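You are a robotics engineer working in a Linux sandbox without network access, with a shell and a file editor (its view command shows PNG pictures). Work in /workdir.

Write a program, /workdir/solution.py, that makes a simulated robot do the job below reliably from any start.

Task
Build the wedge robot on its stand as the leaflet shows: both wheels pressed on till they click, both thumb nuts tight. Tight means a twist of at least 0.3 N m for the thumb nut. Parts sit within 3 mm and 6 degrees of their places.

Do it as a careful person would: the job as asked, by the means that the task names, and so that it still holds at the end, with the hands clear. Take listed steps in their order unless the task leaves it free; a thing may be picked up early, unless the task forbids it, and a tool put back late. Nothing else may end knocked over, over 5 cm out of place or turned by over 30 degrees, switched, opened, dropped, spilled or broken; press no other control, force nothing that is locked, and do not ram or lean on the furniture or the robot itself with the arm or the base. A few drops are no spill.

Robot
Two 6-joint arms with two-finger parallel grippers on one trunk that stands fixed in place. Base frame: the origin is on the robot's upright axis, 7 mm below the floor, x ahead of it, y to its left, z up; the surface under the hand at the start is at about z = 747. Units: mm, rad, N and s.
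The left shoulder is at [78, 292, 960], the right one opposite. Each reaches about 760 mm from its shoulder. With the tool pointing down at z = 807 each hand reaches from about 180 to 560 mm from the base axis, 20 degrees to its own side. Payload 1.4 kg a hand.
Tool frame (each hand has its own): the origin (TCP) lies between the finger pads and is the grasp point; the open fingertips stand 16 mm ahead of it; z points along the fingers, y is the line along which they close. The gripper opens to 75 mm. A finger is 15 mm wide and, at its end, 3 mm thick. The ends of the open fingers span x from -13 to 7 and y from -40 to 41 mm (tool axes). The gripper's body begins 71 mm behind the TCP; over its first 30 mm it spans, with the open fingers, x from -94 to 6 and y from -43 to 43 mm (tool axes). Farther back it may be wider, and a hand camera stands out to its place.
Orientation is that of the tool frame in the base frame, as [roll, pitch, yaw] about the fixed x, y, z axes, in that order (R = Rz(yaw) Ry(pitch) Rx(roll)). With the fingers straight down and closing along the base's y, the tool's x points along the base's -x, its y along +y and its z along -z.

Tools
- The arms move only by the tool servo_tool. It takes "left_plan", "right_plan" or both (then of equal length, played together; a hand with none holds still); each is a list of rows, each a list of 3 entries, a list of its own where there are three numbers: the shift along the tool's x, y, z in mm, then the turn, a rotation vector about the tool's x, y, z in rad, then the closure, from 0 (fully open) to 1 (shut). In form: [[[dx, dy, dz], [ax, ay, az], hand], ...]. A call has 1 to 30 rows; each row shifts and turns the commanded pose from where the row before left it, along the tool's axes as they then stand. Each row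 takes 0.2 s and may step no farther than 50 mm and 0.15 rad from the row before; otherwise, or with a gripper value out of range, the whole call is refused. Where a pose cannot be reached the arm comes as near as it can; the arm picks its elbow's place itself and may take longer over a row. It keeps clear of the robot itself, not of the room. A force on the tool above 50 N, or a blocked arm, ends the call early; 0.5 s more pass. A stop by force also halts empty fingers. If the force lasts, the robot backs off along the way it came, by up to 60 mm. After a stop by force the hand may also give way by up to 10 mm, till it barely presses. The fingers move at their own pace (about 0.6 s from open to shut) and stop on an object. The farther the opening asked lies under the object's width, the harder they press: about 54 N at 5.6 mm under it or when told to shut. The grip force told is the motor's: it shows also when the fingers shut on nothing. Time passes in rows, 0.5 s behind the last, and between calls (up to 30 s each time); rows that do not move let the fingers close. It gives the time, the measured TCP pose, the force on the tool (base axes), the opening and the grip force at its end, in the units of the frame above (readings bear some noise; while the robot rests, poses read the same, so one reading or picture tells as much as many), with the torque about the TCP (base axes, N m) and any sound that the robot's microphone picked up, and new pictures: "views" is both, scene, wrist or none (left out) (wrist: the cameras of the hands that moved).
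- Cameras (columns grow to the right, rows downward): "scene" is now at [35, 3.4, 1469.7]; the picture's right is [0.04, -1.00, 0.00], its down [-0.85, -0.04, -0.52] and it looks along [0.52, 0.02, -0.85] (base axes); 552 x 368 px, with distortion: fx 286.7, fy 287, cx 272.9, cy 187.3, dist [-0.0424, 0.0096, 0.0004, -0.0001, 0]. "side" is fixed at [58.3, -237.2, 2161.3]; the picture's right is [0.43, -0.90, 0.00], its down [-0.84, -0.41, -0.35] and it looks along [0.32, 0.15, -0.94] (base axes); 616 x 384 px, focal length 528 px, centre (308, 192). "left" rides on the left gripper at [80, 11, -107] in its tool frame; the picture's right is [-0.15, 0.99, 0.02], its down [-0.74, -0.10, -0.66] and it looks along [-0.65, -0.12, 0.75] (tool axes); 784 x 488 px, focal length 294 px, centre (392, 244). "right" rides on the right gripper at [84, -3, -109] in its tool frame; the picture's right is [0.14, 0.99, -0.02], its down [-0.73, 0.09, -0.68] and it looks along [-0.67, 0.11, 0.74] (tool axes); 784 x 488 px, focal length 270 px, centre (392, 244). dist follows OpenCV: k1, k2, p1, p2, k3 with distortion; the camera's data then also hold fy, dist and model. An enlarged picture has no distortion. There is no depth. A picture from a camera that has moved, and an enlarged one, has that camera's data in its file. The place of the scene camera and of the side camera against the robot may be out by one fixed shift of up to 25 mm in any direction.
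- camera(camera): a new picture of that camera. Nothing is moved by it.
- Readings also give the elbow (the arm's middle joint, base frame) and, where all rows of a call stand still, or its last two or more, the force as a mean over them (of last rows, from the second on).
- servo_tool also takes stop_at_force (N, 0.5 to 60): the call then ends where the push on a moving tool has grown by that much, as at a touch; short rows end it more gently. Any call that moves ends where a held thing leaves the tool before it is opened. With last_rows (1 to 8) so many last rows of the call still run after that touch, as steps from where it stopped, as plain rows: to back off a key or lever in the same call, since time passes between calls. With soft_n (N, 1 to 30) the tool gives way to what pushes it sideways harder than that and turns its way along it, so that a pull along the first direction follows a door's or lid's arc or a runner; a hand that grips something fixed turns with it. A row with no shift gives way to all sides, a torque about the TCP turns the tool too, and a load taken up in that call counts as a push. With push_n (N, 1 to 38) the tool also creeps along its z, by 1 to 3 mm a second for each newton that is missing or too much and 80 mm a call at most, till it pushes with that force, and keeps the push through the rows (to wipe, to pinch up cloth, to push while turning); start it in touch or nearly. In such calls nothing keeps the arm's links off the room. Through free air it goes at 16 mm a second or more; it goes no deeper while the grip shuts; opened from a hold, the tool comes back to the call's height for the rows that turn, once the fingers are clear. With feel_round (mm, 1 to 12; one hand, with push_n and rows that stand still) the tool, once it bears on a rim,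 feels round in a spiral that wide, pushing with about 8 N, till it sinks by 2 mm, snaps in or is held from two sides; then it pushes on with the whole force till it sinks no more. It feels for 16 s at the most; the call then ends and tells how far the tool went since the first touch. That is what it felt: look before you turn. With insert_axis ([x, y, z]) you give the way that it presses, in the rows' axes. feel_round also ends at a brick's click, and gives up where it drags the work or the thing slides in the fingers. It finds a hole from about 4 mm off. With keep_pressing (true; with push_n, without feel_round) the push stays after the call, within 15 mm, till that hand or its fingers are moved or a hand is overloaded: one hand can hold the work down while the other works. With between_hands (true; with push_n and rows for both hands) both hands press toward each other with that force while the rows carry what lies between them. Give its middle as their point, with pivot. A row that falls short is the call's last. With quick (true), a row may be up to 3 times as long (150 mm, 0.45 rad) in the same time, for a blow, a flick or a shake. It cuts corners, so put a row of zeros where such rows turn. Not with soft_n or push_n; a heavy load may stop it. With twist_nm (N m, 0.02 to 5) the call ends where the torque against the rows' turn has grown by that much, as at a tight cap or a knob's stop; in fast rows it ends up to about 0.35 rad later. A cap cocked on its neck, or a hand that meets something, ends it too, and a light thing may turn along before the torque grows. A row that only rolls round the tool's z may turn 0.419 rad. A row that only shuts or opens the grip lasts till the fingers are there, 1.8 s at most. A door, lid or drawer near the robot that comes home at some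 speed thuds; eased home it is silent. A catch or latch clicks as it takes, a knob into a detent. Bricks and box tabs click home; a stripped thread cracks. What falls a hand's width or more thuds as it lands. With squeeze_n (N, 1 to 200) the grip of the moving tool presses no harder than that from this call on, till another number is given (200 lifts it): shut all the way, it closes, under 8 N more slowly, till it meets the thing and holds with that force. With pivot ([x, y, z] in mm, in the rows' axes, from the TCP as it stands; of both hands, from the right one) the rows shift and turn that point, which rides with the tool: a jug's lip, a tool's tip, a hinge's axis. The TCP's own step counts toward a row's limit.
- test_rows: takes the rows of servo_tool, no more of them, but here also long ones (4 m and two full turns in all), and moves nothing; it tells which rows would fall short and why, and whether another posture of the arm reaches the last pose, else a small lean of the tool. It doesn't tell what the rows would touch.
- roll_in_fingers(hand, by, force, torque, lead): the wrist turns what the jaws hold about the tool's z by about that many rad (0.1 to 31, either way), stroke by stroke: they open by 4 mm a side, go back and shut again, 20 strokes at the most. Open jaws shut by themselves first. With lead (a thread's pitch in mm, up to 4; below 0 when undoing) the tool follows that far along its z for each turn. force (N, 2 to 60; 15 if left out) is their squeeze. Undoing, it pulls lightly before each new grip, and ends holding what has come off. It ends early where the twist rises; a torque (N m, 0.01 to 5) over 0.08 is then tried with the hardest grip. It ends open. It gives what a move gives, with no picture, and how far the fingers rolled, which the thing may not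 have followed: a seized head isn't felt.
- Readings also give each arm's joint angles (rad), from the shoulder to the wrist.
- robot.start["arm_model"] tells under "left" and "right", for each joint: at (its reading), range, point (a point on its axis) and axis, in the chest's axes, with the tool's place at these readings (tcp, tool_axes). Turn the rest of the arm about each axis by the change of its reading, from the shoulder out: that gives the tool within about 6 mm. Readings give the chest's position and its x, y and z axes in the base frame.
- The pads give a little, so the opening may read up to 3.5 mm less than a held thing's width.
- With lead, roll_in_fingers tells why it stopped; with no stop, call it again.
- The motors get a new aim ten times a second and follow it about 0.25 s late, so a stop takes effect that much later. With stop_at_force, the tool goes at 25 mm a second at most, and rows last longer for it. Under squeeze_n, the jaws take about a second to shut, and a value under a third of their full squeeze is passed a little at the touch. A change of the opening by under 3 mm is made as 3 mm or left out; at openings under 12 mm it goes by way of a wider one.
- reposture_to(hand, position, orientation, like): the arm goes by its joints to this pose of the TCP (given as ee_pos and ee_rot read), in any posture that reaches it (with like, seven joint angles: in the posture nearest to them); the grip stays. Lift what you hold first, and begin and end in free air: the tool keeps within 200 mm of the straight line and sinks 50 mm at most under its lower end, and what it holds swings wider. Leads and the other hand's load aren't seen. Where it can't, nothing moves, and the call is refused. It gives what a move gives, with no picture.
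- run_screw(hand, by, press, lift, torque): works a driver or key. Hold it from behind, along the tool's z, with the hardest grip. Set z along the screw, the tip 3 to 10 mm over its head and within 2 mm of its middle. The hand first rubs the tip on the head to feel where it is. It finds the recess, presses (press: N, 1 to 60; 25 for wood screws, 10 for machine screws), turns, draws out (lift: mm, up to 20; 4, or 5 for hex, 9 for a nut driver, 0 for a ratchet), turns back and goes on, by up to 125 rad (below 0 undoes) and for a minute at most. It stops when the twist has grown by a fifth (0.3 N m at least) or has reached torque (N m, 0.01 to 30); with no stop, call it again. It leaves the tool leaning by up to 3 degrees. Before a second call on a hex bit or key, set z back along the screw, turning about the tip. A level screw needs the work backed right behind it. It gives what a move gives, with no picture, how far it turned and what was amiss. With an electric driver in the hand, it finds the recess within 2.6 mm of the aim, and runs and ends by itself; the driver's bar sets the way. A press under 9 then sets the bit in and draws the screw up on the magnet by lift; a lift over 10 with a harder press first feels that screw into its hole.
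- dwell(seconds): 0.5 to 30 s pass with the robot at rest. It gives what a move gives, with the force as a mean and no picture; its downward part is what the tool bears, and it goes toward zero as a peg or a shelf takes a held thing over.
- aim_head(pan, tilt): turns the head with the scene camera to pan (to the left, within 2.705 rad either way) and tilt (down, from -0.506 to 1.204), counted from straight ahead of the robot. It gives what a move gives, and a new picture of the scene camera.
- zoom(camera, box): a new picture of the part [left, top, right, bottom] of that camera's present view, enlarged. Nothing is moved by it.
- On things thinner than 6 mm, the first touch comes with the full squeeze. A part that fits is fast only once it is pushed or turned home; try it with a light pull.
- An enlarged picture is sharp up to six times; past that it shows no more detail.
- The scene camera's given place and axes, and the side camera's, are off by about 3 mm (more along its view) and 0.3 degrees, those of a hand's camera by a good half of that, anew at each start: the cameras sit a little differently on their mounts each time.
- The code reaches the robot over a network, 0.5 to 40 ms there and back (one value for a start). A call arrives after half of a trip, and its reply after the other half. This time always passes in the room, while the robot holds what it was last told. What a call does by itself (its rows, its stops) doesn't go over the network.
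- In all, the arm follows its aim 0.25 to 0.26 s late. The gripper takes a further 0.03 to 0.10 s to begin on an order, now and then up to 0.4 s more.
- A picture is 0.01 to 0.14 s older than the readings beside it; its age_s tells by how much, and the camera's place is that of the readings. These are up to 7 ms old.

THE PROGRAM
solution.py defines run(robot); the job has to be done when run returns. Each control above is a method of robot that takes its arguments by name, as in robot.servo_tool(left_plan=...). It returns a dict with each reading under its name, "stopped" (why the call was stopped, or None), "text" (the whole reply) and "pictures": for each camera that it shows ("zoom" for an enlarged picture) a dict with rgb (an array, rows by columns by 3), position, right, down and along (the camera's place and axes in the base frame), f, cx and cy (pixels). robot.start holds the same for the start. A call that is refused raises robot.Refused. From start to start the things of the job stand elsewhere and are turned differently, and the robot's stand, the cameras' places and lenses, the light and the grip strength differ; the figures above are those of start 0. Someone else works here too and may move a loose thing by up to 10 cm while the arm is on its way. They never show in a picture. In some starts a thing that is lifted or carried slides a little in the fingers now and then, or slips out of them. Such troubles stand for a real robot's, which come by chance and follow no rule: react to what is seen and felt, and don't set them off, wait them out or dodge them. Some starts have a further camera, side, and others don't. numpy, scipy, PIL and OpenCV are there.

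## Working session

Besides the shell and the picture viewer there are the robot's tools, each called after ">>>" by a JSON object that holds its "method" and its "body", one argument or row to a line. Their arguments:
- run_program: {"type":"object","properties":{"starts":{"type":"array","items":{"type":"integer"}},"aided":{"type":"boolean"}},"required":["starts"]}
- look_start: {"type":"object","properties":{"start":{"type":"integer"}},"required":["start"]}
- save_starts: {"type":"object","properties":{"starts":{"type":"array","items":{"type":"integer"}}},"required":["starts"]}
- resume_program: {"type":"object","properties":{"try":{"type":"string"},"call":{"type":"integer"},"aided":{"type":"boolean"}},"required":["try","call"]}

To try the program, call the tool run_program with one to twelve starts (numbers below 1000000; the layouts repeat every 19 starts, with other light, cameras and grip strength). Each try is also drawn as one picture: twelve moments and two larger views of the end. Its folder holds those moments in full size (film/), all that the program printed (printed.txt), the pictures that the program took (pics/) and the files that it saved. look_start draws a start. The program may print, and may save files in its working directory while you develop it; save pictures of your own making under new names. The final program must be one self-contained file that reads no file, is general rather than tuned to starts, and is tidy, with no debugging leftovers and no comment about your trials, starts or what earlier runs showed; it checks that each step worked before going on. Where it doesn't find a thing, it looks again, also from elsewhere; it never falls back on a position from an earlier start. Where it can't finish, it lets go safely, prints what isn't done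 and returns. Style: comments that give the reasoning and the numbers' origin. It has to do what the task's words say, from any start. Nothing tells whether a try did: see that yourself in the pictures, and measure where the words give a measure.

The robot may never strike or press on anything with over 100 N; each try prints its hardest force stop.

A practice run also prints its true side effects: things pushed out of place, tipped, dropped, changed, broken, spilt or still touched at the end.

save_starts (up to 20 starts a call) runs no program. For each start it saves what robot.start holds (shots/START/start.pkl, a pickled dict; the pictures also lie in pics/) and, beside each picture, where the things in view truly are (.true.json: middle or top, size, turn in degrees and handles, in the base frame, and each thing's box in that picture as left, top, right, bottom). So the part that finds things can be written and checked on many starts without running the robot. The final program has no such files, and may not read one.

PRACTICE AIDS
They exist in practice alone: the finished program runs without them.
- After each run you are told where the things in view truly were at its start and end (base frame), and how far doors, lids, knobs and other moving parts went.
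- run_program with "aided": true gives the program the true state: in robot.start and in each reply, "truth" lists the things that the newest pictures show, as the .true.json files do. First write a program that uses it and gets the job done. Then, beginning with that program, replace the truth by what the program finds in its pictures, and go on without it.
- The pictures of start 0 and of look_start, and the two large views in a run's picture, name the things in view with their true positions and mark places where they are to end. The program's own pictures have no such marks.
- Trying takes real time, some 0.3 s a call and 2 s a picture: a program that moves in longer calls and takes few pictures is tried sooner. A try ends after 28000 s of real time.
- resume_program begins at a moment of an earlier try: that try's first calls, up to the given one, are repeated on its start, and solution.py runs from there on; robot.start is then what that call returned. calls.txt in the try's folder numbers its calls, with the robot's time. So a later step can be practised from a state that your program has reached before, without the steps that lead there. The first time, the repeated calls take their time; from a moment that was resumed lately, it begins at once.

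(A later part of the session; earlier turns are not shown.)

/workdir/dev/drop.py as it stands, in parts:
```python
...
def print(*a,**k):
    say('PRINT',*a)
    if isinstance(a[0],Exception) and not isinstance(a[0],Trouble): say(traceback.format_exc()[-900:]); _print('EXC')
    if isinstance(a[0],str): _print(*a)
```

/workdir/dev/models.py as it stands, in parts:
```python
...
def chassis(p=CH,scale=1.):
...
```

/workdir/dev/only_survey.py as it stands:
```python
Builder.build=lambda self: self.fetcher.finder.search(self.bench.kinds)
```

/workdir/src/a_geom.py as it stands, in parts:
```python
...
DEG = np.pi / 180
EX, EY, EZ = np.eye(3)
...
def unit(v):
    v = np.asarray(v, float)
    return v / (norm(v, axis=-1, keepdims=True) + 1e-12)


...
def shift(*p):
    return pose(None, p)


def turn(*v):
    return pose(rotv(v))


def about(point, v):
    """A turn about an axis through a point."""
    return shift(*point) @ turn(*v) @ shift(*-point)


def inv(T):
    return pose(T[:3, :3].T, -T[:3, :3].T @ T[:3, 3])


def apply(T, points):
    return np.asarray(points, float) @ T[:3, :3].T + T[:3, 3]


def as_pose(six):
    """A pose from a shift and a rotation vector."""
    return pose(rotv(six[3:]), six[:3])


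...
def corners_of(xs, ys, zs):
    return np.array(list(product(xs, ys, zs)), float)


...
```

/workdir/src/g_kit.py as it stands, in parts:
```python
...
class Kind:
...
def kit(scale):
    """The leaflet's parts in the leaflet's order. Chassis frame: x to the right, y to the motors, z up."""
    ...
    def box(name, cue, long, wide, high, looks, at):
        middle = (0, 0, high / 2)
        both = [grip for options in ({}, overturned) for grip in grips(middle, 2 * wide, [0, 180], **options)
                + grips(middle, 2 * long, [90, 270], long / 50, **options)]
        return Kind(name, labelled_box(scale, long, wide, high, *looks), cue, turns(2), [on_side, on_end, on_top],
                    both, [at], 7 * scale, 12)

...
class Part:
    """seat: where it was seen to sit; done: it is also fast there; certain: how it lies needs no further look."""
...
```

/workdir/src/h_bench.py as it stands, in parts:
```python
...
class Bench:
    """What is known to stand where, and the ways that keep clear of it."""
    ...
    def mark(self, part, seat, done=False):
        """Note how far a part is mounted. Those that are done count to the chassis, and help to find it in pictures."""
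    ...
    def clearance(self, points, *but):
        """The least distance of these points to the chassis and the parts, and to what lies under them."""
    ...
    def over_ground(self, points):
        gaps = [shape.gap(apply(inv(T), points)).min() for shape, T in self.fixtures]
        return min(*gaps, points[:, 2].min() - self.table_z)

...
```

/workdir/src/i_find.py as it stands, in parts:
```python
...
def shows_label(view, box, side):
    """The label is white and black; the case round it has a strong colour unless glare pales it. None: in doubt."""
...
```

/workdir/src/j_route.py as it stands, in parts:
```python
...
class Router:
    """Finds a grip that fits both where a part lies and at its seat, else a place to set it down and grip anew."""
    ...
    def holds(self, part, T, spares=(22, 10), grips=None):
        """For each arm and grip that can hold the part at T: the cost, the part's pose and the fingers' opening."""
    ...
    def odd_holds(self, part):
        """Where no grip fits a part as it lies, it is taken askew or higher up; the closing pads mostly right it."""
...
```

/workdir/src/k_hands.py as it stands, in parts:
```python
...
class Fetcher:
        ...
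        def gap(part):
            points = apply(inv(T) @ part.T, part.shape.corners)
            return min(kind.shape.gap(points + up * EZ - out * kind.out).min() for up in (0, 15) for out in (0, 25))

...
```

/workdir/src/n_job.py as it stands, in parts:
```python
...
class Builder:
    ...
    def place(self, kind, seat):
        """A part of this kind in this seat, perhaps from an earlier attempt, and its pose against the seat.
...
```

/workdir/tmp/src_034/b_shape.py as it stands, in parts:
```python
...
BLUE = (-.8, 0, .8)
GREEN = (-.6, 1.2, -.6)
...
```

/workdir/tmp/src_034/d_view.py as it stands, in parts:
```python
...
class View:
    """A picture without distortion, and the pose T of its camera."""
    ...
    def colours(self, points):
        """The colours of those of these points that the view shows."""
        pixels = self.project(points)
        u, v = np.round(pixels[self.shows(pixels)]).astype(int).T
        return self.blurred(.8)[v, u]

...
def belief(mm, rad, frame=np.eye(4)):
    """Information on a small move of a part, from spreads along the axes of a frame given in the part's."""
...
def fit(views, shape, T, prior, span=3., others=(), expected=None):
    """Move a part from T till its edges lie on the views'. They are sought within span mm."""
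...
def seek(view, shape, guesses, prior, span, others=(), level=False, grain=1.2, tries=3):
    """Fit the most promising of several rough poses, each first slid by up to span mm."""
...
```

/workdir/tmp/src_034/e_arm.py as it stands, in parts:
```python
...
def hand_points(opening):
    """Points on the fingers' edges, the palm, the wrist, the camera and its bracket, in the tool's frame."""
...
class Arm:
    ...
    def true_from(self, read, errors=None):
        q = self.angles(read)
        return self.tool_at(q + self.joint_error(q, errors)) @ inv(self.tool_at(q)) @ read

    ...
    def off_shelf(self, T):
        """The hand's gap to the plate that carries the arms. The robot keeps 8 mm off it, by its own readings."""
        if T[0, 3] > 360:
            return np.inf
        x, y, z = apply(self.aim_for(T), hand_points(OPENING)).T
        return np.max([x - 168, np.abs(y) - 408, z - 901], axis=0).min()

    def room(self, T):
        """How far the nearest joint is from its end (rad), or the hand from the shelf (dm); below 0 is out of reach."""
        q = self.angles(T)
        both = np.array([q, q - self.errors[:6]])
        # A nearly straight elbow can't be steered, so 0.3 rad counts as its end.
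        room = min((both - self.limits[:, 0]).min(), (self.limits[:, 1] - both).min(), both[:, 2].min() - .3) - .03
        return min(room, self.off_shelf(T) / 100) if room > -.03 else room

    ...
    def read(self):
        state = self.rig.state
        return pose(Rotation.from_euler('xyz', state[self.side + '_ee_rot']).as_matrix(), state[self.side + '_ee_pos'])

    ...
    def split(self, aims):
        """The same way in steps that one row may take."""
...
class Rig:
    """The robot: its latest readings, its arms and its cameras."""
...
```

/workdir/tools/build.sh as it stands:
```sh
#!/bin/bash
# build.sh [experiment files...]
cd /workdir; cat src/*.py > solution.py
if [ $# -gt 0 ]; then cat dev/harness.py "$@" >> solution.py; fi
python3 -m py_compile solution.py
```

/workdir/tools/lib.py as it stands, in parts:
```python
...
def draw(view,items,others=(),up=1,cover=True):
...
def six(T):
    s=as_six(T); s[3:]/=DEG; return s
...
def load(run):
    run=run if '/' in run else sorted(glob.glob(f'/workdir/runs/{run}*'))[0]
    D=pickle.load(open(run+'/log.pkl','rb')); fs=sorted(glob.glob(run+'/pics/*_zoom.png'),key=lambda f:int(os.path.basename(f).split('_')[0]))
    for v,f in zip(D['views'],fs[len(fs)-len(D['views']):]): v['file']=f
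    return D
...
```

View /workdir/tmp/a.png

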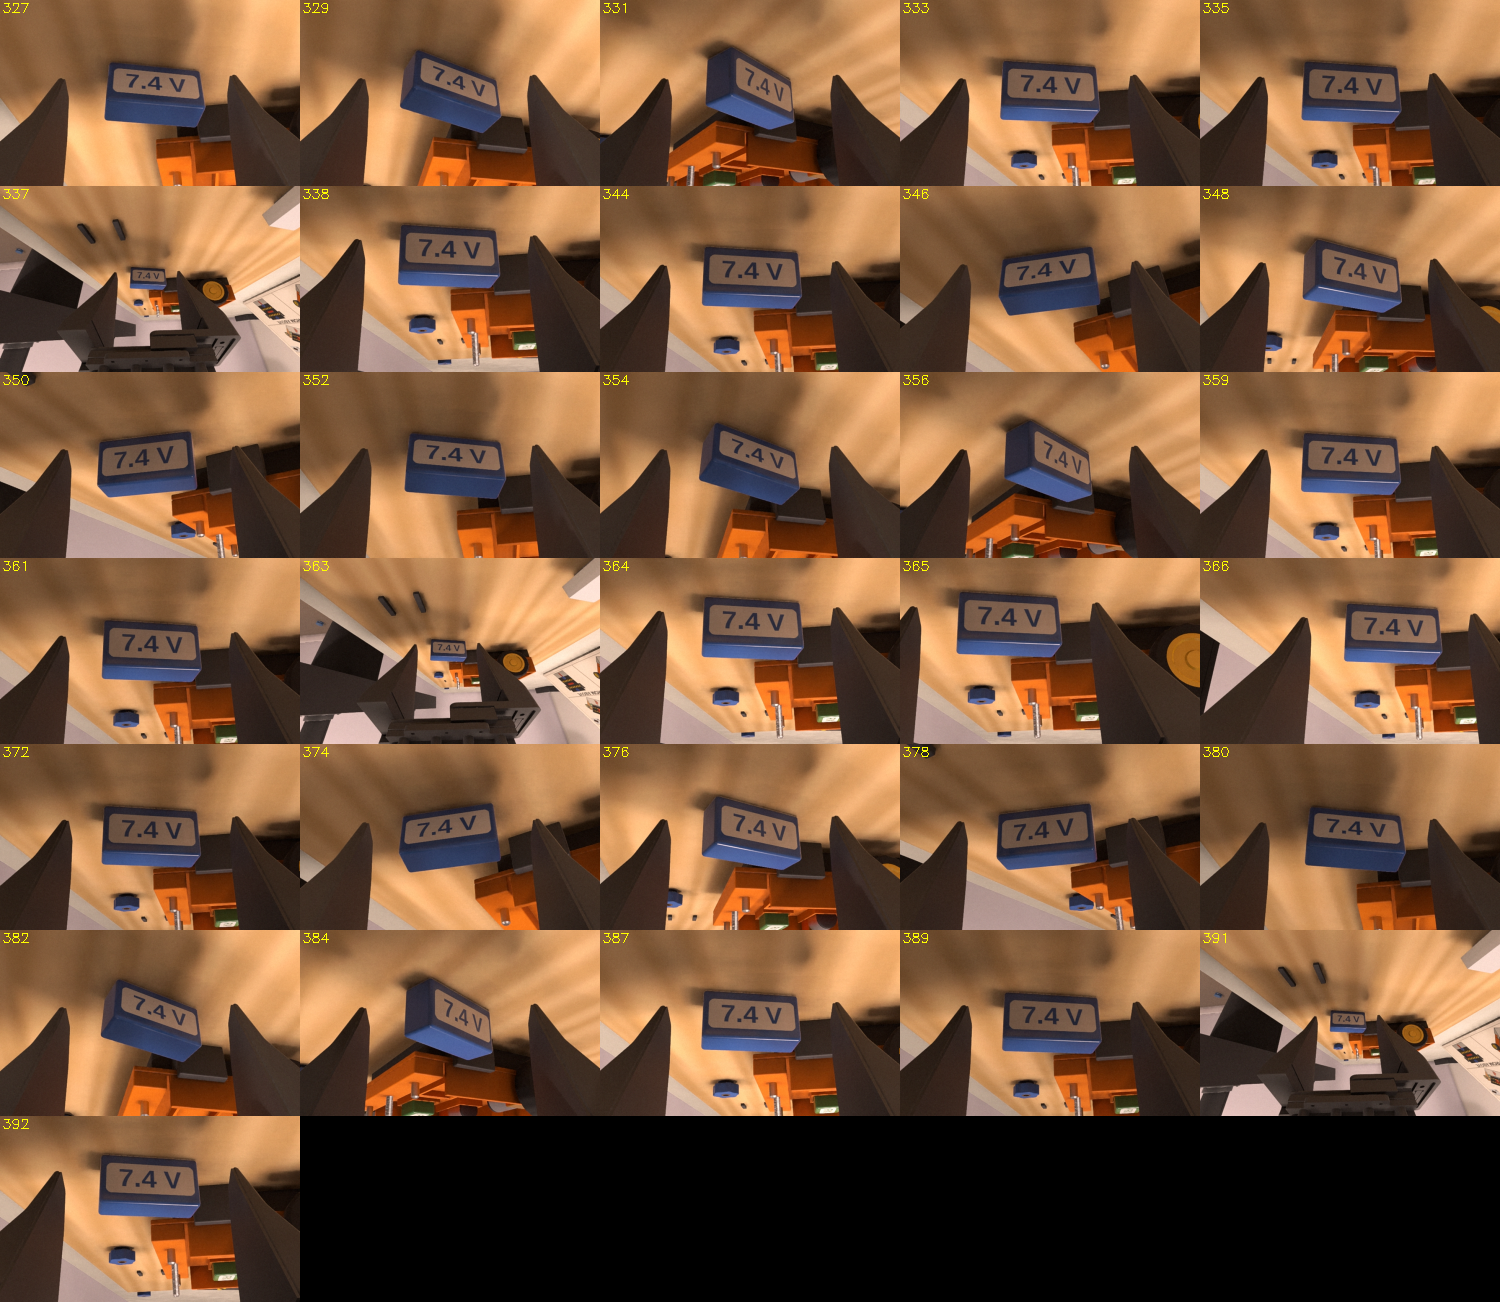

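```bash
cd /workdir && sed -n 1,125p src/i_find.py; cat > tmp/f504.py <<'E'
exec(open('/workdir/tools/lib.py').read())
def V(d,n):
    d=f'/workdir/runs/{d}/pics/'
    j=json.load(open(d+f'{n:03d}_zoom.json')); j['rgb']=cv2.imread(d+f'{n:03d}_zoom.png')[...,::-1]; return View(j)
E
```

```text
# --------------------------------------------------------- finding parts

# Chance lays up to half of a part's edges on those of other things.
SURE = .6


def in_sight(view, shape, T, others, enough):
    """Whether a part would show half its edges, and so many times its own reach of them."""
    edges = Edges(view, shape, T, others)
    return edges.share > .5 and edges.weight.sum() > enough * shape.reach


def plausible(view, kind, found, others):
    """A part that is mostly hidden fits anywhere, and the ramp's long straight edges fit those of many things."""
    if kind.name == 'ramp':
        colours = view.colours(apply(found.T, corners_of(np.r_[-60:-19:10, 20:61:10], (-40, -20), [-23])))
        # Steel has a saturation under 0.2, the chassis one over 0.5.
        if found.support < .7 or not len(colours) or np.median(np.ptp(colours, axis=1) / (colours.max(1) + 30)) > .3:
            return False
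    return in_sight(view, kind.shape, found.T, others, 2)


def shows_bore(view, wheel, side):
    """The bore's side is plain but for its middle; the other has a plain middle in a dish. None: in doubt."""
    scale = np.ptp(wheel.shape.corners[:, 0]) / 16
    relief = []
    for radii in np.linspace(0, 4, 6), np.linspace(10, 14, 6):
        spokes = [view.colours(apply(wheel.T @ turn(angle, 0, 0), scale * corners_of([8 * side], radii, [0])))
                  for angle in np.arange(24) * np.pi / 12]
        steps = [np.ptp(np.log(spoke[:, :2].mean(1) + 10)) for spoke in spokes if len(spoke) == len(radii)]
        if len(steps) < 16:
            return None
        relief.append(np.median(steps))
    # The middle has over 3 times the rim's relief on the one side, and under 0.7 times on the other.
    return True if relief[0] > 2 * relief[1] else False if relief[0] < .9 * relief[1] else None


def shows_label(view, box, side):
    """The label is white and black; the case round it has a strong colour unless glare pales it. None: in doubt."""
    half = np.ptp(box.shape.corners, axis=0) / 2 * (1, 1, side)
    middle, tone = box.T @ shift(*box.shape.middle), GREEN if box.kind.name == 'receiver' else BLUE
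    label, case = (unit(view.colours(apply(middle, half * corners_of(np.arange(-.75, .8, .1), ys, [1])))) @ tone
                   for ys in ((-.4, -.15, .15, .4), (-.78, .78)))
    if len(label) < 56 or len(case) < 21 or np.median(case) < .2:
        return None
    return np.percentile(label, 40) < .45 * np.median(case)


def face(part, view):
    """Wheels and boxes have the same outline both ways up; the bore and the label tell which way they lie."""
    if len(part.kind.flips) == 1:
        part.certain = True
        return
    # The label lies on the side that leaves the seat first, the bore on the other. Too flat a look shows neither.
    test, side, flattest = (shows_bore, -1, .27) if part.kind.name == 'wheel' else (shows_label, 1, .38)
    toward = unit(apply(inv(part.T), view.T[:3, 3]) - part.shape.middle) @ part.kind.out
    marked = test(view, part, np.sign(toward)) if abs(toward) > flattest else None
    if marked is not None:
        part.certain = True
        if marked != (np.sign(toward) == side):
            part.T = part.T @ part.kind.flips[1]


class Plan:
    """A view redrawn from straight above, one pixel a millimetre, in the board's frame."""

    # The board with a hand's width round it, which is as far as anyone moves a part.
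    CORNER, SIZE = np.array([-490, -265]), (980, 510)
    CELLS = np.dstack(np.meshgrid(*map(np.arange, SIZE)))

    def __init__(self, bench, view):
        self.bench, self.view = bench, view
        self.pixels = view.project(self.point(self.CELLS)).astype(np.float32)
        self.colour = cv2.GaussianBlur(cv2.remap(view.blurred(.8), self.pixels, None, cv2.INTER_LINEAR,
                                                 borderMode=cv2.BORDER_REFLECT), (0, 0), 1)
        view.cover(corners_of((60, 172), (-410, 410), (880, 893)))
        self.covered = view.covered
        self.cues = {}

    def point(self, cell):
        """The place of a cell, at half a part's height."""
        flat = np.asarray(cell) + self.CORNER
        return apply(self.bench.board, np.concatenate([flat, np.full(flat.shape[:-1] + (1,), 12)], -1))

    def cue(self, name):
        if name not in self.cues:
            r, g, b = self.colour.transpose(2, 0, 1) / (self.colour.max(2) + 30)
            if name == 'dark':
                # Darker than a shadow, and no wider than a wheel.
                cue = cv2.morphologyEx(np.log(self.colour.max(2) + 30), cv2.MORPH_BLACKHAT, np.ones((61, 61))) - .5
            elif name == 'odd':
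                # A shadow dims all colours alike; steel and brass differ in hue from the wood round them.
                around = cv2.medianBlur(self.colour.astype(np.uint8), 91)
                cue = np.ptp(np.log((self.colour + 30) / (around + 30.)), axis=2) - .12
            elif name == 'grey':
                # Steel has more blue in it than the board, but no more than the table.
                board = (np.abs(self.CELLS + self.CORNER) < self.bench.scale * BOARD - 10).all(2)
                cue = board * (b - np.median(b[board]) - .12)
            else:
                cue = {'blue': np.minimum(b - r, 2 * (b - g)), 'green': np.minimum(g - r, 2 * (g - b)),
                       'red': np.minimum(r - g, r - 2 * g + b)}[name] - .04
            self.cues[name] = np.maximum(cue, 0)
        return self.cues[name]

    def open_ground(self, things):
        """1 where the view shows something other than the robot and these things."""
        view = self.view
        view.covered = self.covered.copy()
        for shape, T in things:
            if apply(inv(view.T) @ T, shape.corners)[:, 2].min() > 10:
                view.cover(apply(T, shape.corners), 4 * view.pixels_per_mm(T[:3, 3]))
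        return 1 - cv2.remap(view.covered, self.pixels, None, cv2.INTER_NEAREST, borderValue=1)


class Finder:
    """Colour proposes where a part may lie; its edges in a closer picture decide."""

    def __init__(self, bench):
        self.bench = bench
        self.bare, self.lost, self.mistaken, self.in_vain = None, {}, [], 0
        # Off the board come the leaflet's pictures, the table's edge and the floor.
        self.likely = np.interp((np.abs(Plan.CELLS + Plan.CORNER) - bench.scale * BOARD).max(2), (10, 50), (1, .2))
```

```bash
cd /workdir && cat > tmp/f504.py <<'E'
exec(open('/workdir/tools/lib.py').read())
def V(d,n):
    d=f'/workdir/runs/{d}/pics/'
    j=json.load(open(d+f'{n:03d}_zoom.json')); j['rgb']=cv2.imread(d+f'{n:03d}_zoom.png')[...,::-1]; return View(j)
def numbers(view,box,side):
    half = np.ptp(box.shape.corners, axis=0) / 2 * (1, 1, side)
    middle, tone = box.T @ shift(*box.shape.middle), GREEN if box.kind.name == 'receiver' else BLUE
    L,C=(view.colours(apply(middle, half * corners_of(np.arange(-.75, .8, .1), ys, [1]))) for ys in ((-.4, -.15, .15, .4), (-.78, .78)))
    return len(L),len(C),np.percentile(unit(L)@tone,40).round(2),np.median(unit(C)@tone).round(2),np.median(C,0).round(),np.median(L,0).round()
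def fitbox(v,k,mid,rests):
    G=[shift(*mid)@turn(0,0,y*DEG)@r@shift(*-k.shape.middle) for y in range(0,360,10) for r in rests]
    F=seek(v,k.shape,G,belief(10,.1),25,tries=6); return fit([v],k.shape,F.T,belief(10,.1),3)
if __name__=='__main__':
  ims=[]
  for d,s,mid,rests,ns in (('049_start504',.98,(351,141,773),[turn(np.pi/2,0,0)],(327,329,331,333,344,346,348,356)),('049_start509',.955,(225,43,756),[np.eye(4)],(342,344,346,348,362,367,369,372))):
    k=kit(s)[3]
    for n in ns:
        v=V(d,n); F=fitbox(v,k,mid,rests); p=Part(k,F.T)
        toward = unit(apply(inv(p.T), v.T[:3, 3]) - p.shape.middle) @ k.out
        print(n,round(F.support,2),round(toward,2),six(F.T).round(),*numbers(v,p,np.sign(toward)),shows_label(v,p,np.sign(toward)))
        ims.append(cv2.resize(draw(v,[(k.shape,F.T)]),(375,233),interpolation=cv2.INTER_AREA))
  cv2.imwrite('/workdir/tmp/a.png',np.vstack([np.hstack(ims[i:i+4]) for i in range(0,16,4)])[...,::-1]); print(BLUE,GREEN)
E
python3 tmp/f504.py
```

```text
327 0.99 0.75 [347. 124. 773.  17. 119. 115.] 64 32 -0.21 0.15 [41. 43. 61.] [140. 110.  90.] None
329 0.98 0.65 [347. 124. 774.  18. 120. 115.] 64 32 -0.21 0.12 [43. 41. 60.] [136. 106.  87.] None
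331 0.95 0.58 [348. 126. 777.  18. 120. 114.] 64 32 -0.24 -0.01 [61. 52. 61.] [146. 110.  86.] None
333 0.99 0.88 [348. 127. 773.  18. 119. 116.] 64 32 -0.22 0.06 [53. 47. 57.] [126.  96.  78.] None
344 0.99 0.88 [348. 127. 773.  18. 119. 116.] 64 32 -0.22 0.06 [49. 44. 52.] [120.  91.  73.] None
346 0.98 0.75 [347. 124. 772.  17. 119. 116.] 64 32 -0.2 0.18 [34. 35. 51.] [115.  89.  73.] None
348 0.97 0.77 [348. 127. 776.  18. 120. 115.] 64 32 -0.23 0.04 [55. 49. 58.] [136. 103.  82.] None
356 0.96 0.58 [348. 126. 777.  18. 120. 114.] 64 32 -0.24 -0.01 [60. 52. 60.] [144. 109.  85.] None
342 0.96 0.95 [218.  56. 748.   2.   1. -54.] 64 32 -0.06 0.56 [12. 25. 56.] [91. 94. 81.] True
344 0.68 0.98 [225.  54. 745. -10.  -6. 126.] 64 32 -0.05 0.57 [11. 26. 58.] [88. 90. 81.] True
346 0.86 0.99 [223.  55. 748.   2.  -4. -54.] 64 32 -0.05 0.57 [12. 27. 59.] [85. 87. 77.] True
348 0.91 0.99 [223.  54. 748.   2.  -3. -54.] 64 32 -0.05 0.56 [13. 29. 63.] [92. 96. 85.] True
362 0.94 0.96 [222.  58. 748.  -0.  -4. 126.] 64 32 -0.05 0.38 [36. 50. 83.] [124. 128. 110.] True
367 0.96 0.95 [219.  56. 748.   2.   1. -54.] 64 32 -0.06 0.58 [10. 23. 52.] [85. 87. 75.] True
369 0.83 0.99 [223.  54. 748.  -4.  -2. 126.] 64 32 -0.05 0.56 [15. 31. 66.] [ 99. 102.  91.] True
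372 0.86 0.99 [223.  54. 748.  -4.  -2. 126.] 64 32 -0.05 0.56 [14. 31. 66.] [94. 96. 84.] True
(-0.8, 0, 0.8) (-0.6, 1.2, -0.6)
```

View /workdir/tmp/a.png

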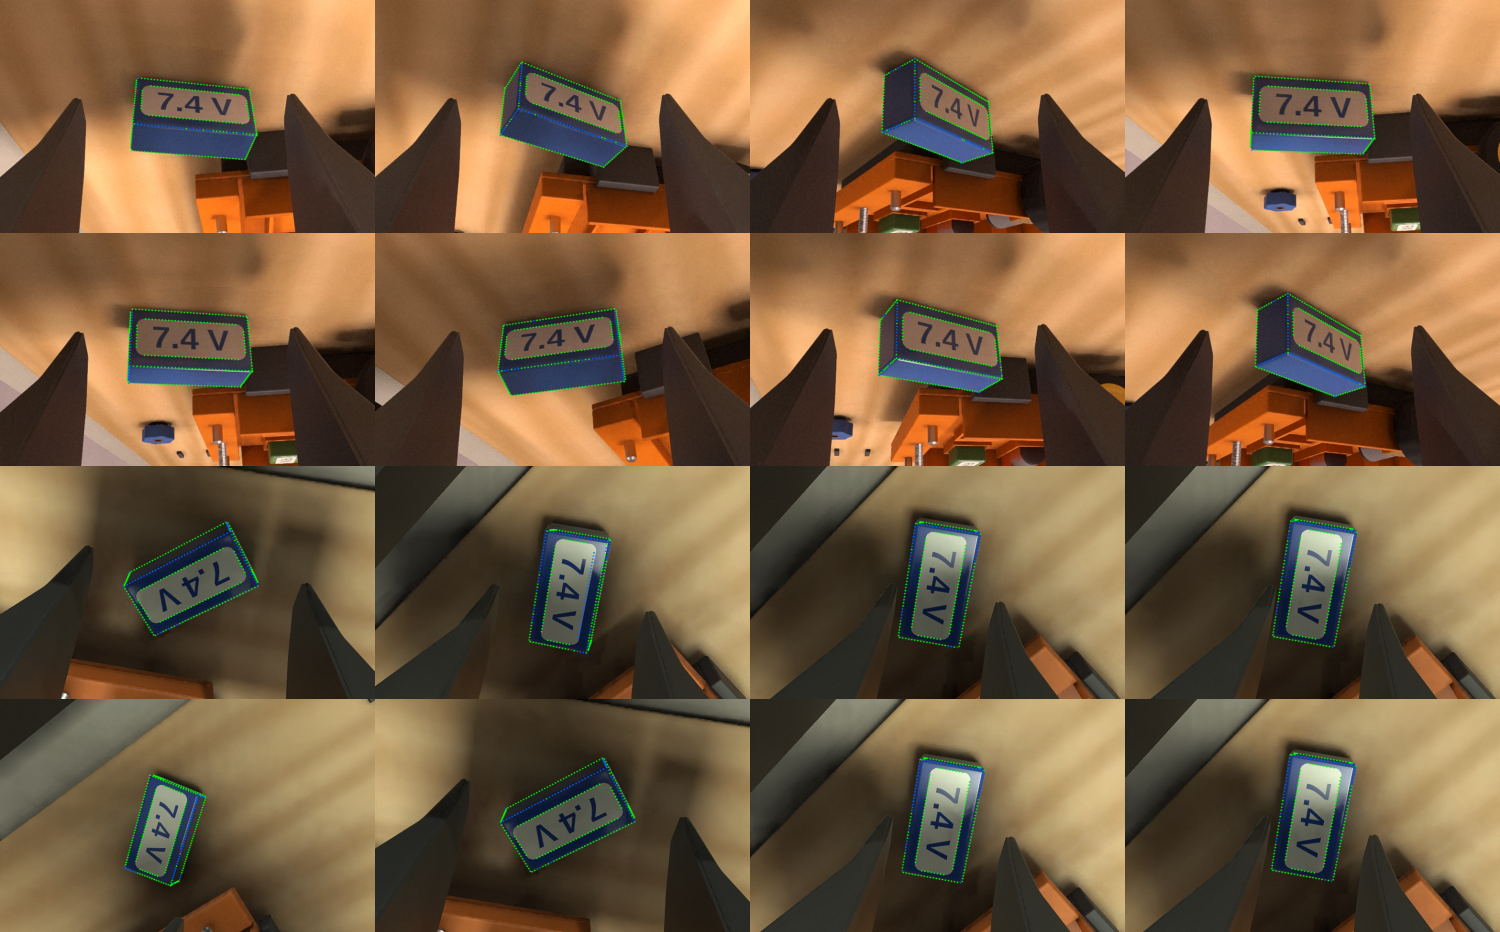

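```bash
cd /workdir && tools/build.sh dev/trace.py dev/full.py dev/only_survey.py; python3 - <<'E'
import glob,os
for r,ns in (('049_start509',(340,342,344,346)),('049_start504',range(296,330))):
    z=[int(l.split()[0]) for l in open(f'/workdir/runs/{r}/calls.txt') if l.strip().endswith('zoom')]
    p=sorted(int(os.path.basename(f).split('_')[0]) for f in glob.glob(f'/workdir/runs/{r}/pics/*_zoom.png'))
    print(r,len(z),len(p),[(n,z[p.index(n)]) for n in ns if n in p])
E
```

```text
049_start509 214 214 [(340, 296), (342, 298), (344, 300), (346, 302)]
049_start504 185 185 [(303, 261), (305, 263), (315, 272), (316, 273), (318, 275), (320, 277), (322, 279), (324, 281), (327, 283), (329, 285)]
```

>>> {"method": "run_program", "body": {
  "starts": [509,504],
  "aided": true
}}

```text
start 509: the program ran to its end; ended at 112 s after 56 calls; force stops 0; side effects: none; picture: runs/050_start509/film.png
truly, at the start (base frame, mm): gear motor middle [331.0, 118.0, 756.0], turned -49.0 degrees; gear motor middle [328.0, -148.0, 756.0], turned -174.0 degrees; battery pack middle [225.0, 43.0, 756.0], turned -53.0 degrees; radio receiver middle [263.0, -322.0, 755.0], turned 160.0 degrees; front ramp middle [420.0, 194.0, 761.0], turned -84.0 degrees; top plate middle [473.0, -311.0, 756.0], turned 155.0 degrees; robot wheel middle [246.0, 175.0, 768.0], turned 90.0 degrees; robot wheel middle [240.0, -194.0, 768.0], turned -93.0 degrees; thumb nut middle [199.0, -335.0, 753.0], turned -19.0 degrees; thumb nut middle [236.0, 281.0, 753.0], turned 115.0 degrees; robot chassis middle [340.0, -5.0, 785.0], turned -90.0 degrees; wedge work board middle [330.0, -5.0, 754.0], turned -90.0 degrees; wedge robot leaflet middle [658.0, -83.0, 870.0],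 turned -90.0 degrees
truly, at the end (base frame, mm): gear motor middle [331.0, 118.0, 756.0], turned -49.0 degrees; gear motor middle [328.0, -148.0, 756.0], turned -174.0 degrees; battery pack middle [225.0, 43.0, 756.0], turned -53.0 degrees; radio receiver middle [263.0, -322.0, 755.0], turned 160.0 degrees; front ramp middle [420.0, 194.0, 761.0], turned -84.0 degrees; top plate middle [473.0, -311.0, 756.0], turned 155.0 degrees; robot wheel middle [246.0, 175.0, 768.0], turned 90.0 degrees; robot wheel middle [240.0, -194.0, 768.0], turned -93.0 degrees; thumb nut middle [199.0, -335.0, 753.0], turned -19.0 degrees; thumb nut middle [236.0, 281.0, 753.0], turned 115.0 degrees; robot chassis middle [340.0, -5.0, 785.0], turned -90.0 degrees; wedge work board middle [330.0, -5.0, 754.0], turned -90.0 degrees
Not done: motor, motor, wheel, wheel, receiver, battery, ramp, plate, nut, nut.

start 504: the program ran to its end; ended at 110 s after 57 calls; force stops 0; side effects: none; picture: runs/050_start504/film.png
truly, at the start (base frame, mm): gear motor middle [417.0, 190.0, 769.0], turned -13.0 degrees; gear motor middle [400.0, -130.0, 769.0], turned -63.0 degrees; battery pack middle [309.0, 161.0, 768.0], turned -47.0 degrees; radio receiver middle [232.0, 54.0, 763.0], turned 171.0 degrees; front ramp middle [512.0, 286.0, 774.0], turned 68.0 degrees; top plate middle [445.0, -301.0, 768.0], turned 66.0 degrees; robot wheel middle [327.0, 212.0, 781.0], turned -81.0 degrees; robot wheel middle [297.0, -160.0, 781.0], turned 120.0 degrees; thumb nut middle [245.0, -357.0, 757.0], turned -160.0 degrees; thumb nut middle [289.0, -32.0, 765.0], turned -118.0 degrees; robot chassis middle [413.0, 28.0, 798.0], turned -94.0 degrees; wedge work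 board middle [403.0, 29.0, 767.0], turned -94.0 degrees
truly, at the end (base frame, mm): gear motor middle [417.0, 190.0, 769.0], turned -13.0 degrees; gear motor middle [400.0, -130.0, 769.0], turned -63.0 degrees; battery pack middle [309.0, 161.0, 768.0], turned -47.0 degrees; radio receiver middle [232.0, 54.0, 763.0], turned 171.0 degrees; front ramp middle [512.0, 286.0, 774.0], turned 68.0 degrees; top plate middle [445.0, -301.0, 768.0], turned 66.0 degrees; robot wheel middle [327.0, 212.0, 781.0], turned -81.0 degrees; robot wheel middle [297.0, -160.0, 781.0], turned 120.0 degrees; thumb nut middle [245.0, -357.0, 757.0], turned -160.0 degrees; thumb nut middle [289.0, -32.0, 765.0], turned -118.0 degrees
Not done: motor, motor, wheel, wheel, receiver, battery, ramp, plate, nut, nut.
```

```bash
cd /workdir && cp tmp/clean_049.py solution.py
```

```text
(no output)
```

```bash
cd /workdir && cat > tmp/f509.py <<'E'
__name__='x'; exec(open('/workdir/tmp/f504.py').read())
D=pickle.load(open('/workdir/runs/050_start509/log.pkl','rb'))
class F: start=D['start']
rig=Rig(F); m0={a.side:a.mount for a in rig.arms}
for a,d in zip(rig.arms,D['arms']): a.__dict__.update(d); print(a.side,a.errors/DEG)
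b=Bench(rig,D['scale'],D['place']); K={k.name:k for k in b.kinds}; print(D['scale'],six(b.place),b.board_z)
for k in b.kinds[:3]:
    for s in k.seats: p=Part(k,b.place@s); b.parts.append(p); b.mark(p,s,True)
for n,T,*_ in D['parts']:
    if n in('battery','ramp','plate','nut'): b.parts.append(Part(K[n],T))
P=[p for p in b.parts if p.kind.name=='battery'][0]; print('head',six(P.T)); T0=P.T
r=Router(b,Fd())
def report():
    h=r.holds(P,P.T); odd=not h; h=h or r.odd_holds(P)
    print('  sunk',round(-b.over_ground(apply(P.T,P.shape.corners)),1),'odd',odd)
    for (a,g),(c,T,o) in h.items():
        t=T@g.T; pts=apply(t,hand_points(round(o)))
        print('  ',a.side,f'lean {np.arcsin(-t[2,0])/DEG:.0f} w {g.width:.0f} open {o:.0f} cost {c:.1f} room {a.room(t):.2f} offshelf {a.off_shelf(t):.1f} clear {b.clearance(pts,P)[0]:.1f} shelf {b.shelf.gap(pts).min():.1f} chassis {b.chassis.gap(apply(inv(b.place),pts)).min():.1f}')
report()
for n in (346,372):
  for a in rig.arms:
    v=V('049_start509',n); read=v.T@inv(m0[a.side])
    if a.room(a.true_from(read))<-.05: continue
    v.T=a.true_from(read)@a.mount
    f=seek(v,P.shape,[shift(0,0,z)@T0 for z in(0,-8,8)],belief(6,.05),14,grain=.9); P.T=f.T; print(n,a.side,round(f.support,2),six(P.T)); report()
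E
python3 tmp/f509.py
```

```text
left [ 0.15  0.99 -1.37  4.69 -3.19 -0.31 -0.32  1.05  0.55]
right [ 1.26 -0.96 -0.59  2.4   2.   -0.83  1.05  0.47  0.68]
0.9494222816415817 [328.    -1.98 766.14   0.     0.   -89.36] 747.1512705961319
head [203.68  39.09 765.78  46.18 101.91  87.16]
  sunk -0.0 odd True
346 left 0.36 [197.27  58.45 762.16  50.63  98.51  90.32]
  sunk 1.1 odd True
346 right 0.55 [198.64  40.83 764.9   46.69 100.19  91.6 ]
  sunk -1.1 odd True
372 left 0.34 [198.79  56.39 754.07  50.54  98.36  90.36]
  sunk 9.2 odd True
372 right 0.57 [198.08  41.35 767.54  45.2  100.24  90.78]
  sunk -3.1 odd True
```

```bash
cd /workdir && sed -i 's/T0=P.T$/T0=P.T=pose(rz(-53*DEG),(213,46,747))/' tmp/f509.py && sed -i 's/for n in (346,372)/for n in (342,346,372)/' tmp/f509.py && python3 tmp/f509.py
```

```text
left [ 0.15  0.99 -1.37  4.69 -3.19 -0.31 -0.32  1.05  0.55]
right [ 1.26 -0.96 -0.59  2.4   2.   -0.83  1.05  0.47  0.68]
0.9494222816415817 [328.    -1.98 766.14   0.     0.   -89.36] 747.1512705961319
head [203.68  39.09 765.78  46.18 101.91  87.16]
  sunk 0.2 odd True
   right lean -16 w 28 open 33 cost 8.7 room 0.07 offshelf 6.7 clear -1.1 shelf 0.2 chassis -1.1
   right lean -16 w 28 open 33 cost 8.7 room 0.07 offshelf 6.7 clear -1.1 shelf 0.2 chassis -1.1
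342 left 0.42 [223.51  63.53 748.6    5.32   3.13 -54.99]
  sunk 1.7 odd True
   right lean 25 w 28 open 50 cost 7.2 room 0.05 offshelf 5.3 clear 3.2 shelf 5.7 chassis 3.2
   right lean 30 w 28 open 50 cost 4.5 room 0.11 offshelf 11.1 clear 1.3 shelf 11.4 chassis 1.3
   right lean 35 w 28 open 50 cost 4.2 room 0.17 offshelf 16.9 clear -0.5 shelf 17.2 chassis -0.5
   right lean 39 w 28 open 38 cost 6.6 room 0.23 offshelf 22.6 clear -1.0 shelf 27.9 chassis -1.0
   right lean 25 w 28 open 50 cost 7.2 room 0.05 offshelf 5.3 clear 3.2 shelf 5.7 chassis 3.2
   right lean 30 w 28 open 50 cost 4.5 room 0.11 offshelf 11.1 clear 1.3 shelf 11.4 chassis 1.3
   right lean 35 w 28 open 50 cost 4.2 room 0.17 offshelf 16.9 clear -0.5 shelf 17.2 chassis -0.5
   right lean 39 w 28 open 38 cost 6.6 room 0.23 offshelf 22.6 clear -1.0 shelf 27.9 chassis -1.0
342 right 0.96 [208.91  45.51 747.26  -0.89  -0.14 -51.96]
  sunk 0.3 odd True
   right lean -13 w 28 open 50 cost 13.8 room 0.03 offshelf 3.0 clear -3.7 shelf -3.7 chassis 0.2
   right lean -13 w 28 open 50 cost 13.8 room 0.03 offshelf 3.0 clear -3.7 shelf -3.7 chassis 0.2
346 left 0.32 [206.03  60.27 737.65   4.72   2.16 -54.91]
  sunk 12.1 odd True
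   left lean 49 w 53 open 58 cost 10.7 room 0.05 offshelf 5.1 clear -5.0 shelf 8.0 chassis -5.0
   left lean 49 w 53 open 58 cost 10.7 room 0.05 offshelf 5.1 clear -5.0 shelf 8.0 chassis -5.0
346 right 0.87 [213.97  45.03 744.89  -0.73  -4.95 -51.97]
  sunk 4.8 odd True
   right lean -16 w 28 open 33 cost 11.0 room 0.05 offshelf 4.5 clear -2.5 shelf -1.8 chassis -2.5
   right lean -16 w 28 open 33 cost 11.0 room 0.05 offshelf 4.5 clear -2.5 shelf -1.8 chassis -2.5
372 left 0.33 [206.32  59.54 736.47   4.94   1.85 -54.96]
  sunk 13.3 odd True
   left lean 49 w 53 open 58 cost 10.7 room 0.05 offshelf 5.4 clear -4.4 shelf 8.3 chassis -4.4
   left lean 49 w 53 open 58 cost 10.7 room 0.05 offshelf 5.4 clear -4.4 shelf 8.3 chassis -4.4
372 right 0.86 [213.57  44.8  745.12  -1.26  -4.26 -52.13]
  sunk 4.2 odd True
   right lean -16 w 28 open 33 cost 10.4 room 0.05 offshelf 4.8 clear -2.2 shelf -1.6 chassis -2.2
   right lean -16 w 28 open 33 cost 10.4 room 0.05 offshelf 4.8 clear -2.2 shelf -1.6 chassis -2.2
```

```bash
cd /workdir && cat > tmp/g509.py <<'E'
src=open('/workdir/tmp/f509.py').read(); exec(src[:src.index('\nreport()')])
for T in (as_pose(np.r_[208.9,45.5,747.3,-.89*DEG,-.14*DEG,-52*DEG]),as_pose(np.r_[214,45,744.9,-.73*DEG,-4.95*DEG,-52*DEG])):
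    P.T=T; print(six(T))
    V_=[('0',np.zeros(3))]+[(f'{a.side[0]}{x}',x*unit(np.cross(P.middle-a.foot,EZ))) for x in (.15,-.15,.3,-.3,.45) for a in rig.arms]+[(f'z{x}',x*EZ) for x in (.3,-.3,.6,-.6)]
    for lift,(nm,l) in product((0,5),V_):
        t0=time.time(); h=r.holds(P,shift(0,0,lift)@about(P.middle,l)@P.T,(22,10,5))
        if h:
            (a,g),(c,Tt,o)=min(h.items(),key=lambda kv:kv[1][0]+kv[0][1].cost); t=Tt@g.T; pts=apply(t,hand_points(round(o)))
            print('  ',lift,nm,len(h),a.side,f'lean {np.arcsin(-t[2,0])/DEG:.0f} side {np.arcsin(t[2,1])/DEG:.0f} w {g.width:.0f} open {o:.0f} cost {c:.1f}+{g.cost:.1f} room {a.room(t):.2f} clear',np.round(b.clearance(pts,P),1),f'{time.time()-t0:.2f}s')
E
python3 tmp/g509.py | tail -n +5; grep -l . runs/*start15/dev.txt runs/*start110/printed.txt; grep -h "next_move battery\|odd_holds" runs/*start15/dev.txt | head
```

```text
[208.9   45.5  747.3   -0.89  -0.14 -52.  ]
   0 l0.3 2 right lean -12 side -3 w 28 open 50 cost 12.5+2.2 room 0.03 clear [-3.1  9.5] 0.12s
   0 l-0.3 2 right lean -22 side 2 w 28 open 38 cost 7.4+0.1 room 0.08 clear [-2.8  7.6] 0.19s
   0 r-0.3 6 right lean -11 side -16 w 28 open 33 cost 7.9+1.0 room 0.09 clear [-2.5  5.3] 0.16s
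   5 0 2 right lean -19 side -1 w 28 open 38 cost 7.5+1.0 room 0.08 clear [ 1.8 14.8] 0.16s
   5 l0.15 2 right lean -21 side -2 w 28 open 38 cost 8.4+2.2 room 0.09 clear [ 0.7 14.8] 0.14s
   5 r0.15 2 right lean -28 side 7 w 28 open 33 cost 10.5+1.6 room 0.07 clear [ 0.6 12. ] 0.15s
   5 r-0.15 4 right lean -15 side -8 w 28 open 38 cost 7.6+1.0 room 0.12 clear [ 0.7 12.2] 0.16s
   5 l0.3 2 right lean -12 side -3 w 28 open 50 cost 12.5+2.2 room 0.03 clear [-2.3 14.5] 0.13s
   5 l-0.3 2 right lean -22 side 2 w 28 open 38 cost 7.2+0.1 room 0.08 clear [-0.2 12.6] 0.19s
   5 r-0.3 6 right lean -11 side -16 w 28 open 33 cost 7.0+1.0 room 0.13 clear [-0.1 10.3] 0.17s
   5 z0.6 2 right lean -19 side -1 w 28 open 50 cost 5.5+1.0 room 0.10 clear [ 1.3 14.7] 0.15s
   5 z-0.6 6 right lean -21 side -0 w 53 open 63 cost 6.7+1.6 room 0.09 clear [ 2.5 14.7] 0.15s
[214.    45.   744.9   -0.73  -4.95 -52.  ]
   0 l0.15 2 right lean -17 side 0 w 28 open 38 cost 11.0+2.2 room 0.04 clear [-2.7  8.1] 0.13s
   0 l-0.15 2 right lean -19 side 2 w 28 open 33 cost 13.3+0.6 room 0.04 clear [-2.9  6.4] 0.16s
   0 r-0.15 2 right lean -11 side -6 w 28 open 38 cost 10.3+1.0 room 0.05 clear [-5.5  5.9] 0.14s
   0 l-0.3 2 right lean -22 side 3 w 28 open 33 cost 11.7+0.2 room 0.05 clear [-4.5  5.1] 0.20s
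   0 r-0.3 4 right lean -12 side -14 w 28 open 33 cost 8.1+1.6 room 0.10 clear [-4.3  3.7] 0.14s
   0 z-0.6 2 right lean -18 side -5 w 53 open 75 cost 8.4+1.6 room 0.06 clear [-3.7  4.4] 0.14s
   5 l0.15 2 right lean -17 side 0 w 28 open 38 cost 7.8+2.2 room 0.08 clear [ 0.4 13.1] 0.14s
   5 l-0.15 2 right lean -19 side 2 w 28 open 33 cost 8.8+0.6 room 0.09 clear [ 0.9 11.4] 0.17s
   5 r-0.15 2 right lean -11 side -6 w 28 open 38 cost 9.0+1.0 room 0.06 clear [-0.8 10.9] 0.16s
   5 l-0.3 2 right lean -22 side 3 w 28 open 33 cost 9.0+0.2 room 0.10 clear [-1.9 10.1] 0.19s
   5 r-0.3 6 right lean -12 side -14 w 28 open 33 cost 7.6+1.6 room 0.13 clear [-1.9  8.7] 0.14s
   5 z0.6 2 right lean -15 side 1 w 28 open 50 cost 13.0+1.0 room 0.03 clear [ 0.5 12.3] 0.15s
   5 z-0.6 2 right lean -18 side -5 w 53 open 75 cost 8.4+1.6 room 0.06 clear [0.8 9.4] 0.14s
runs/028_start15/dev.txt
runs/031_start15/dev.txt
runs/042_start110/printed.txt
[262] next_move battery@[209.  46. 757.] left cost 7.5 w 28 open 50 lean -30 last False to [413. 330. 747.]
[264] next_move battery@[209.  46. 758.] right cost 10.6 w 28 open 38 lean 45 last True to [307.  20. 770.]
[268] next_move battery@[209.  47. 758.] right cost 10.4 w 28 open 38 lean 45 last True to [307.  20. 770.]
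[270] next_move battery@[209.  47. 758.] right cost 10.5 w 28 open 38 lean 45 last True to [307.  20. 770.]
[272] next_move battery@[209.  47. 758.] right cost 10.4 w 28 open 38 lean 45 last True to [307.  20. 770.]
[274] next_move battery@[210.  47. 758.] right cost 10.5 w 28 open 38 lean 40 last True to [307.  20. 770.]
```

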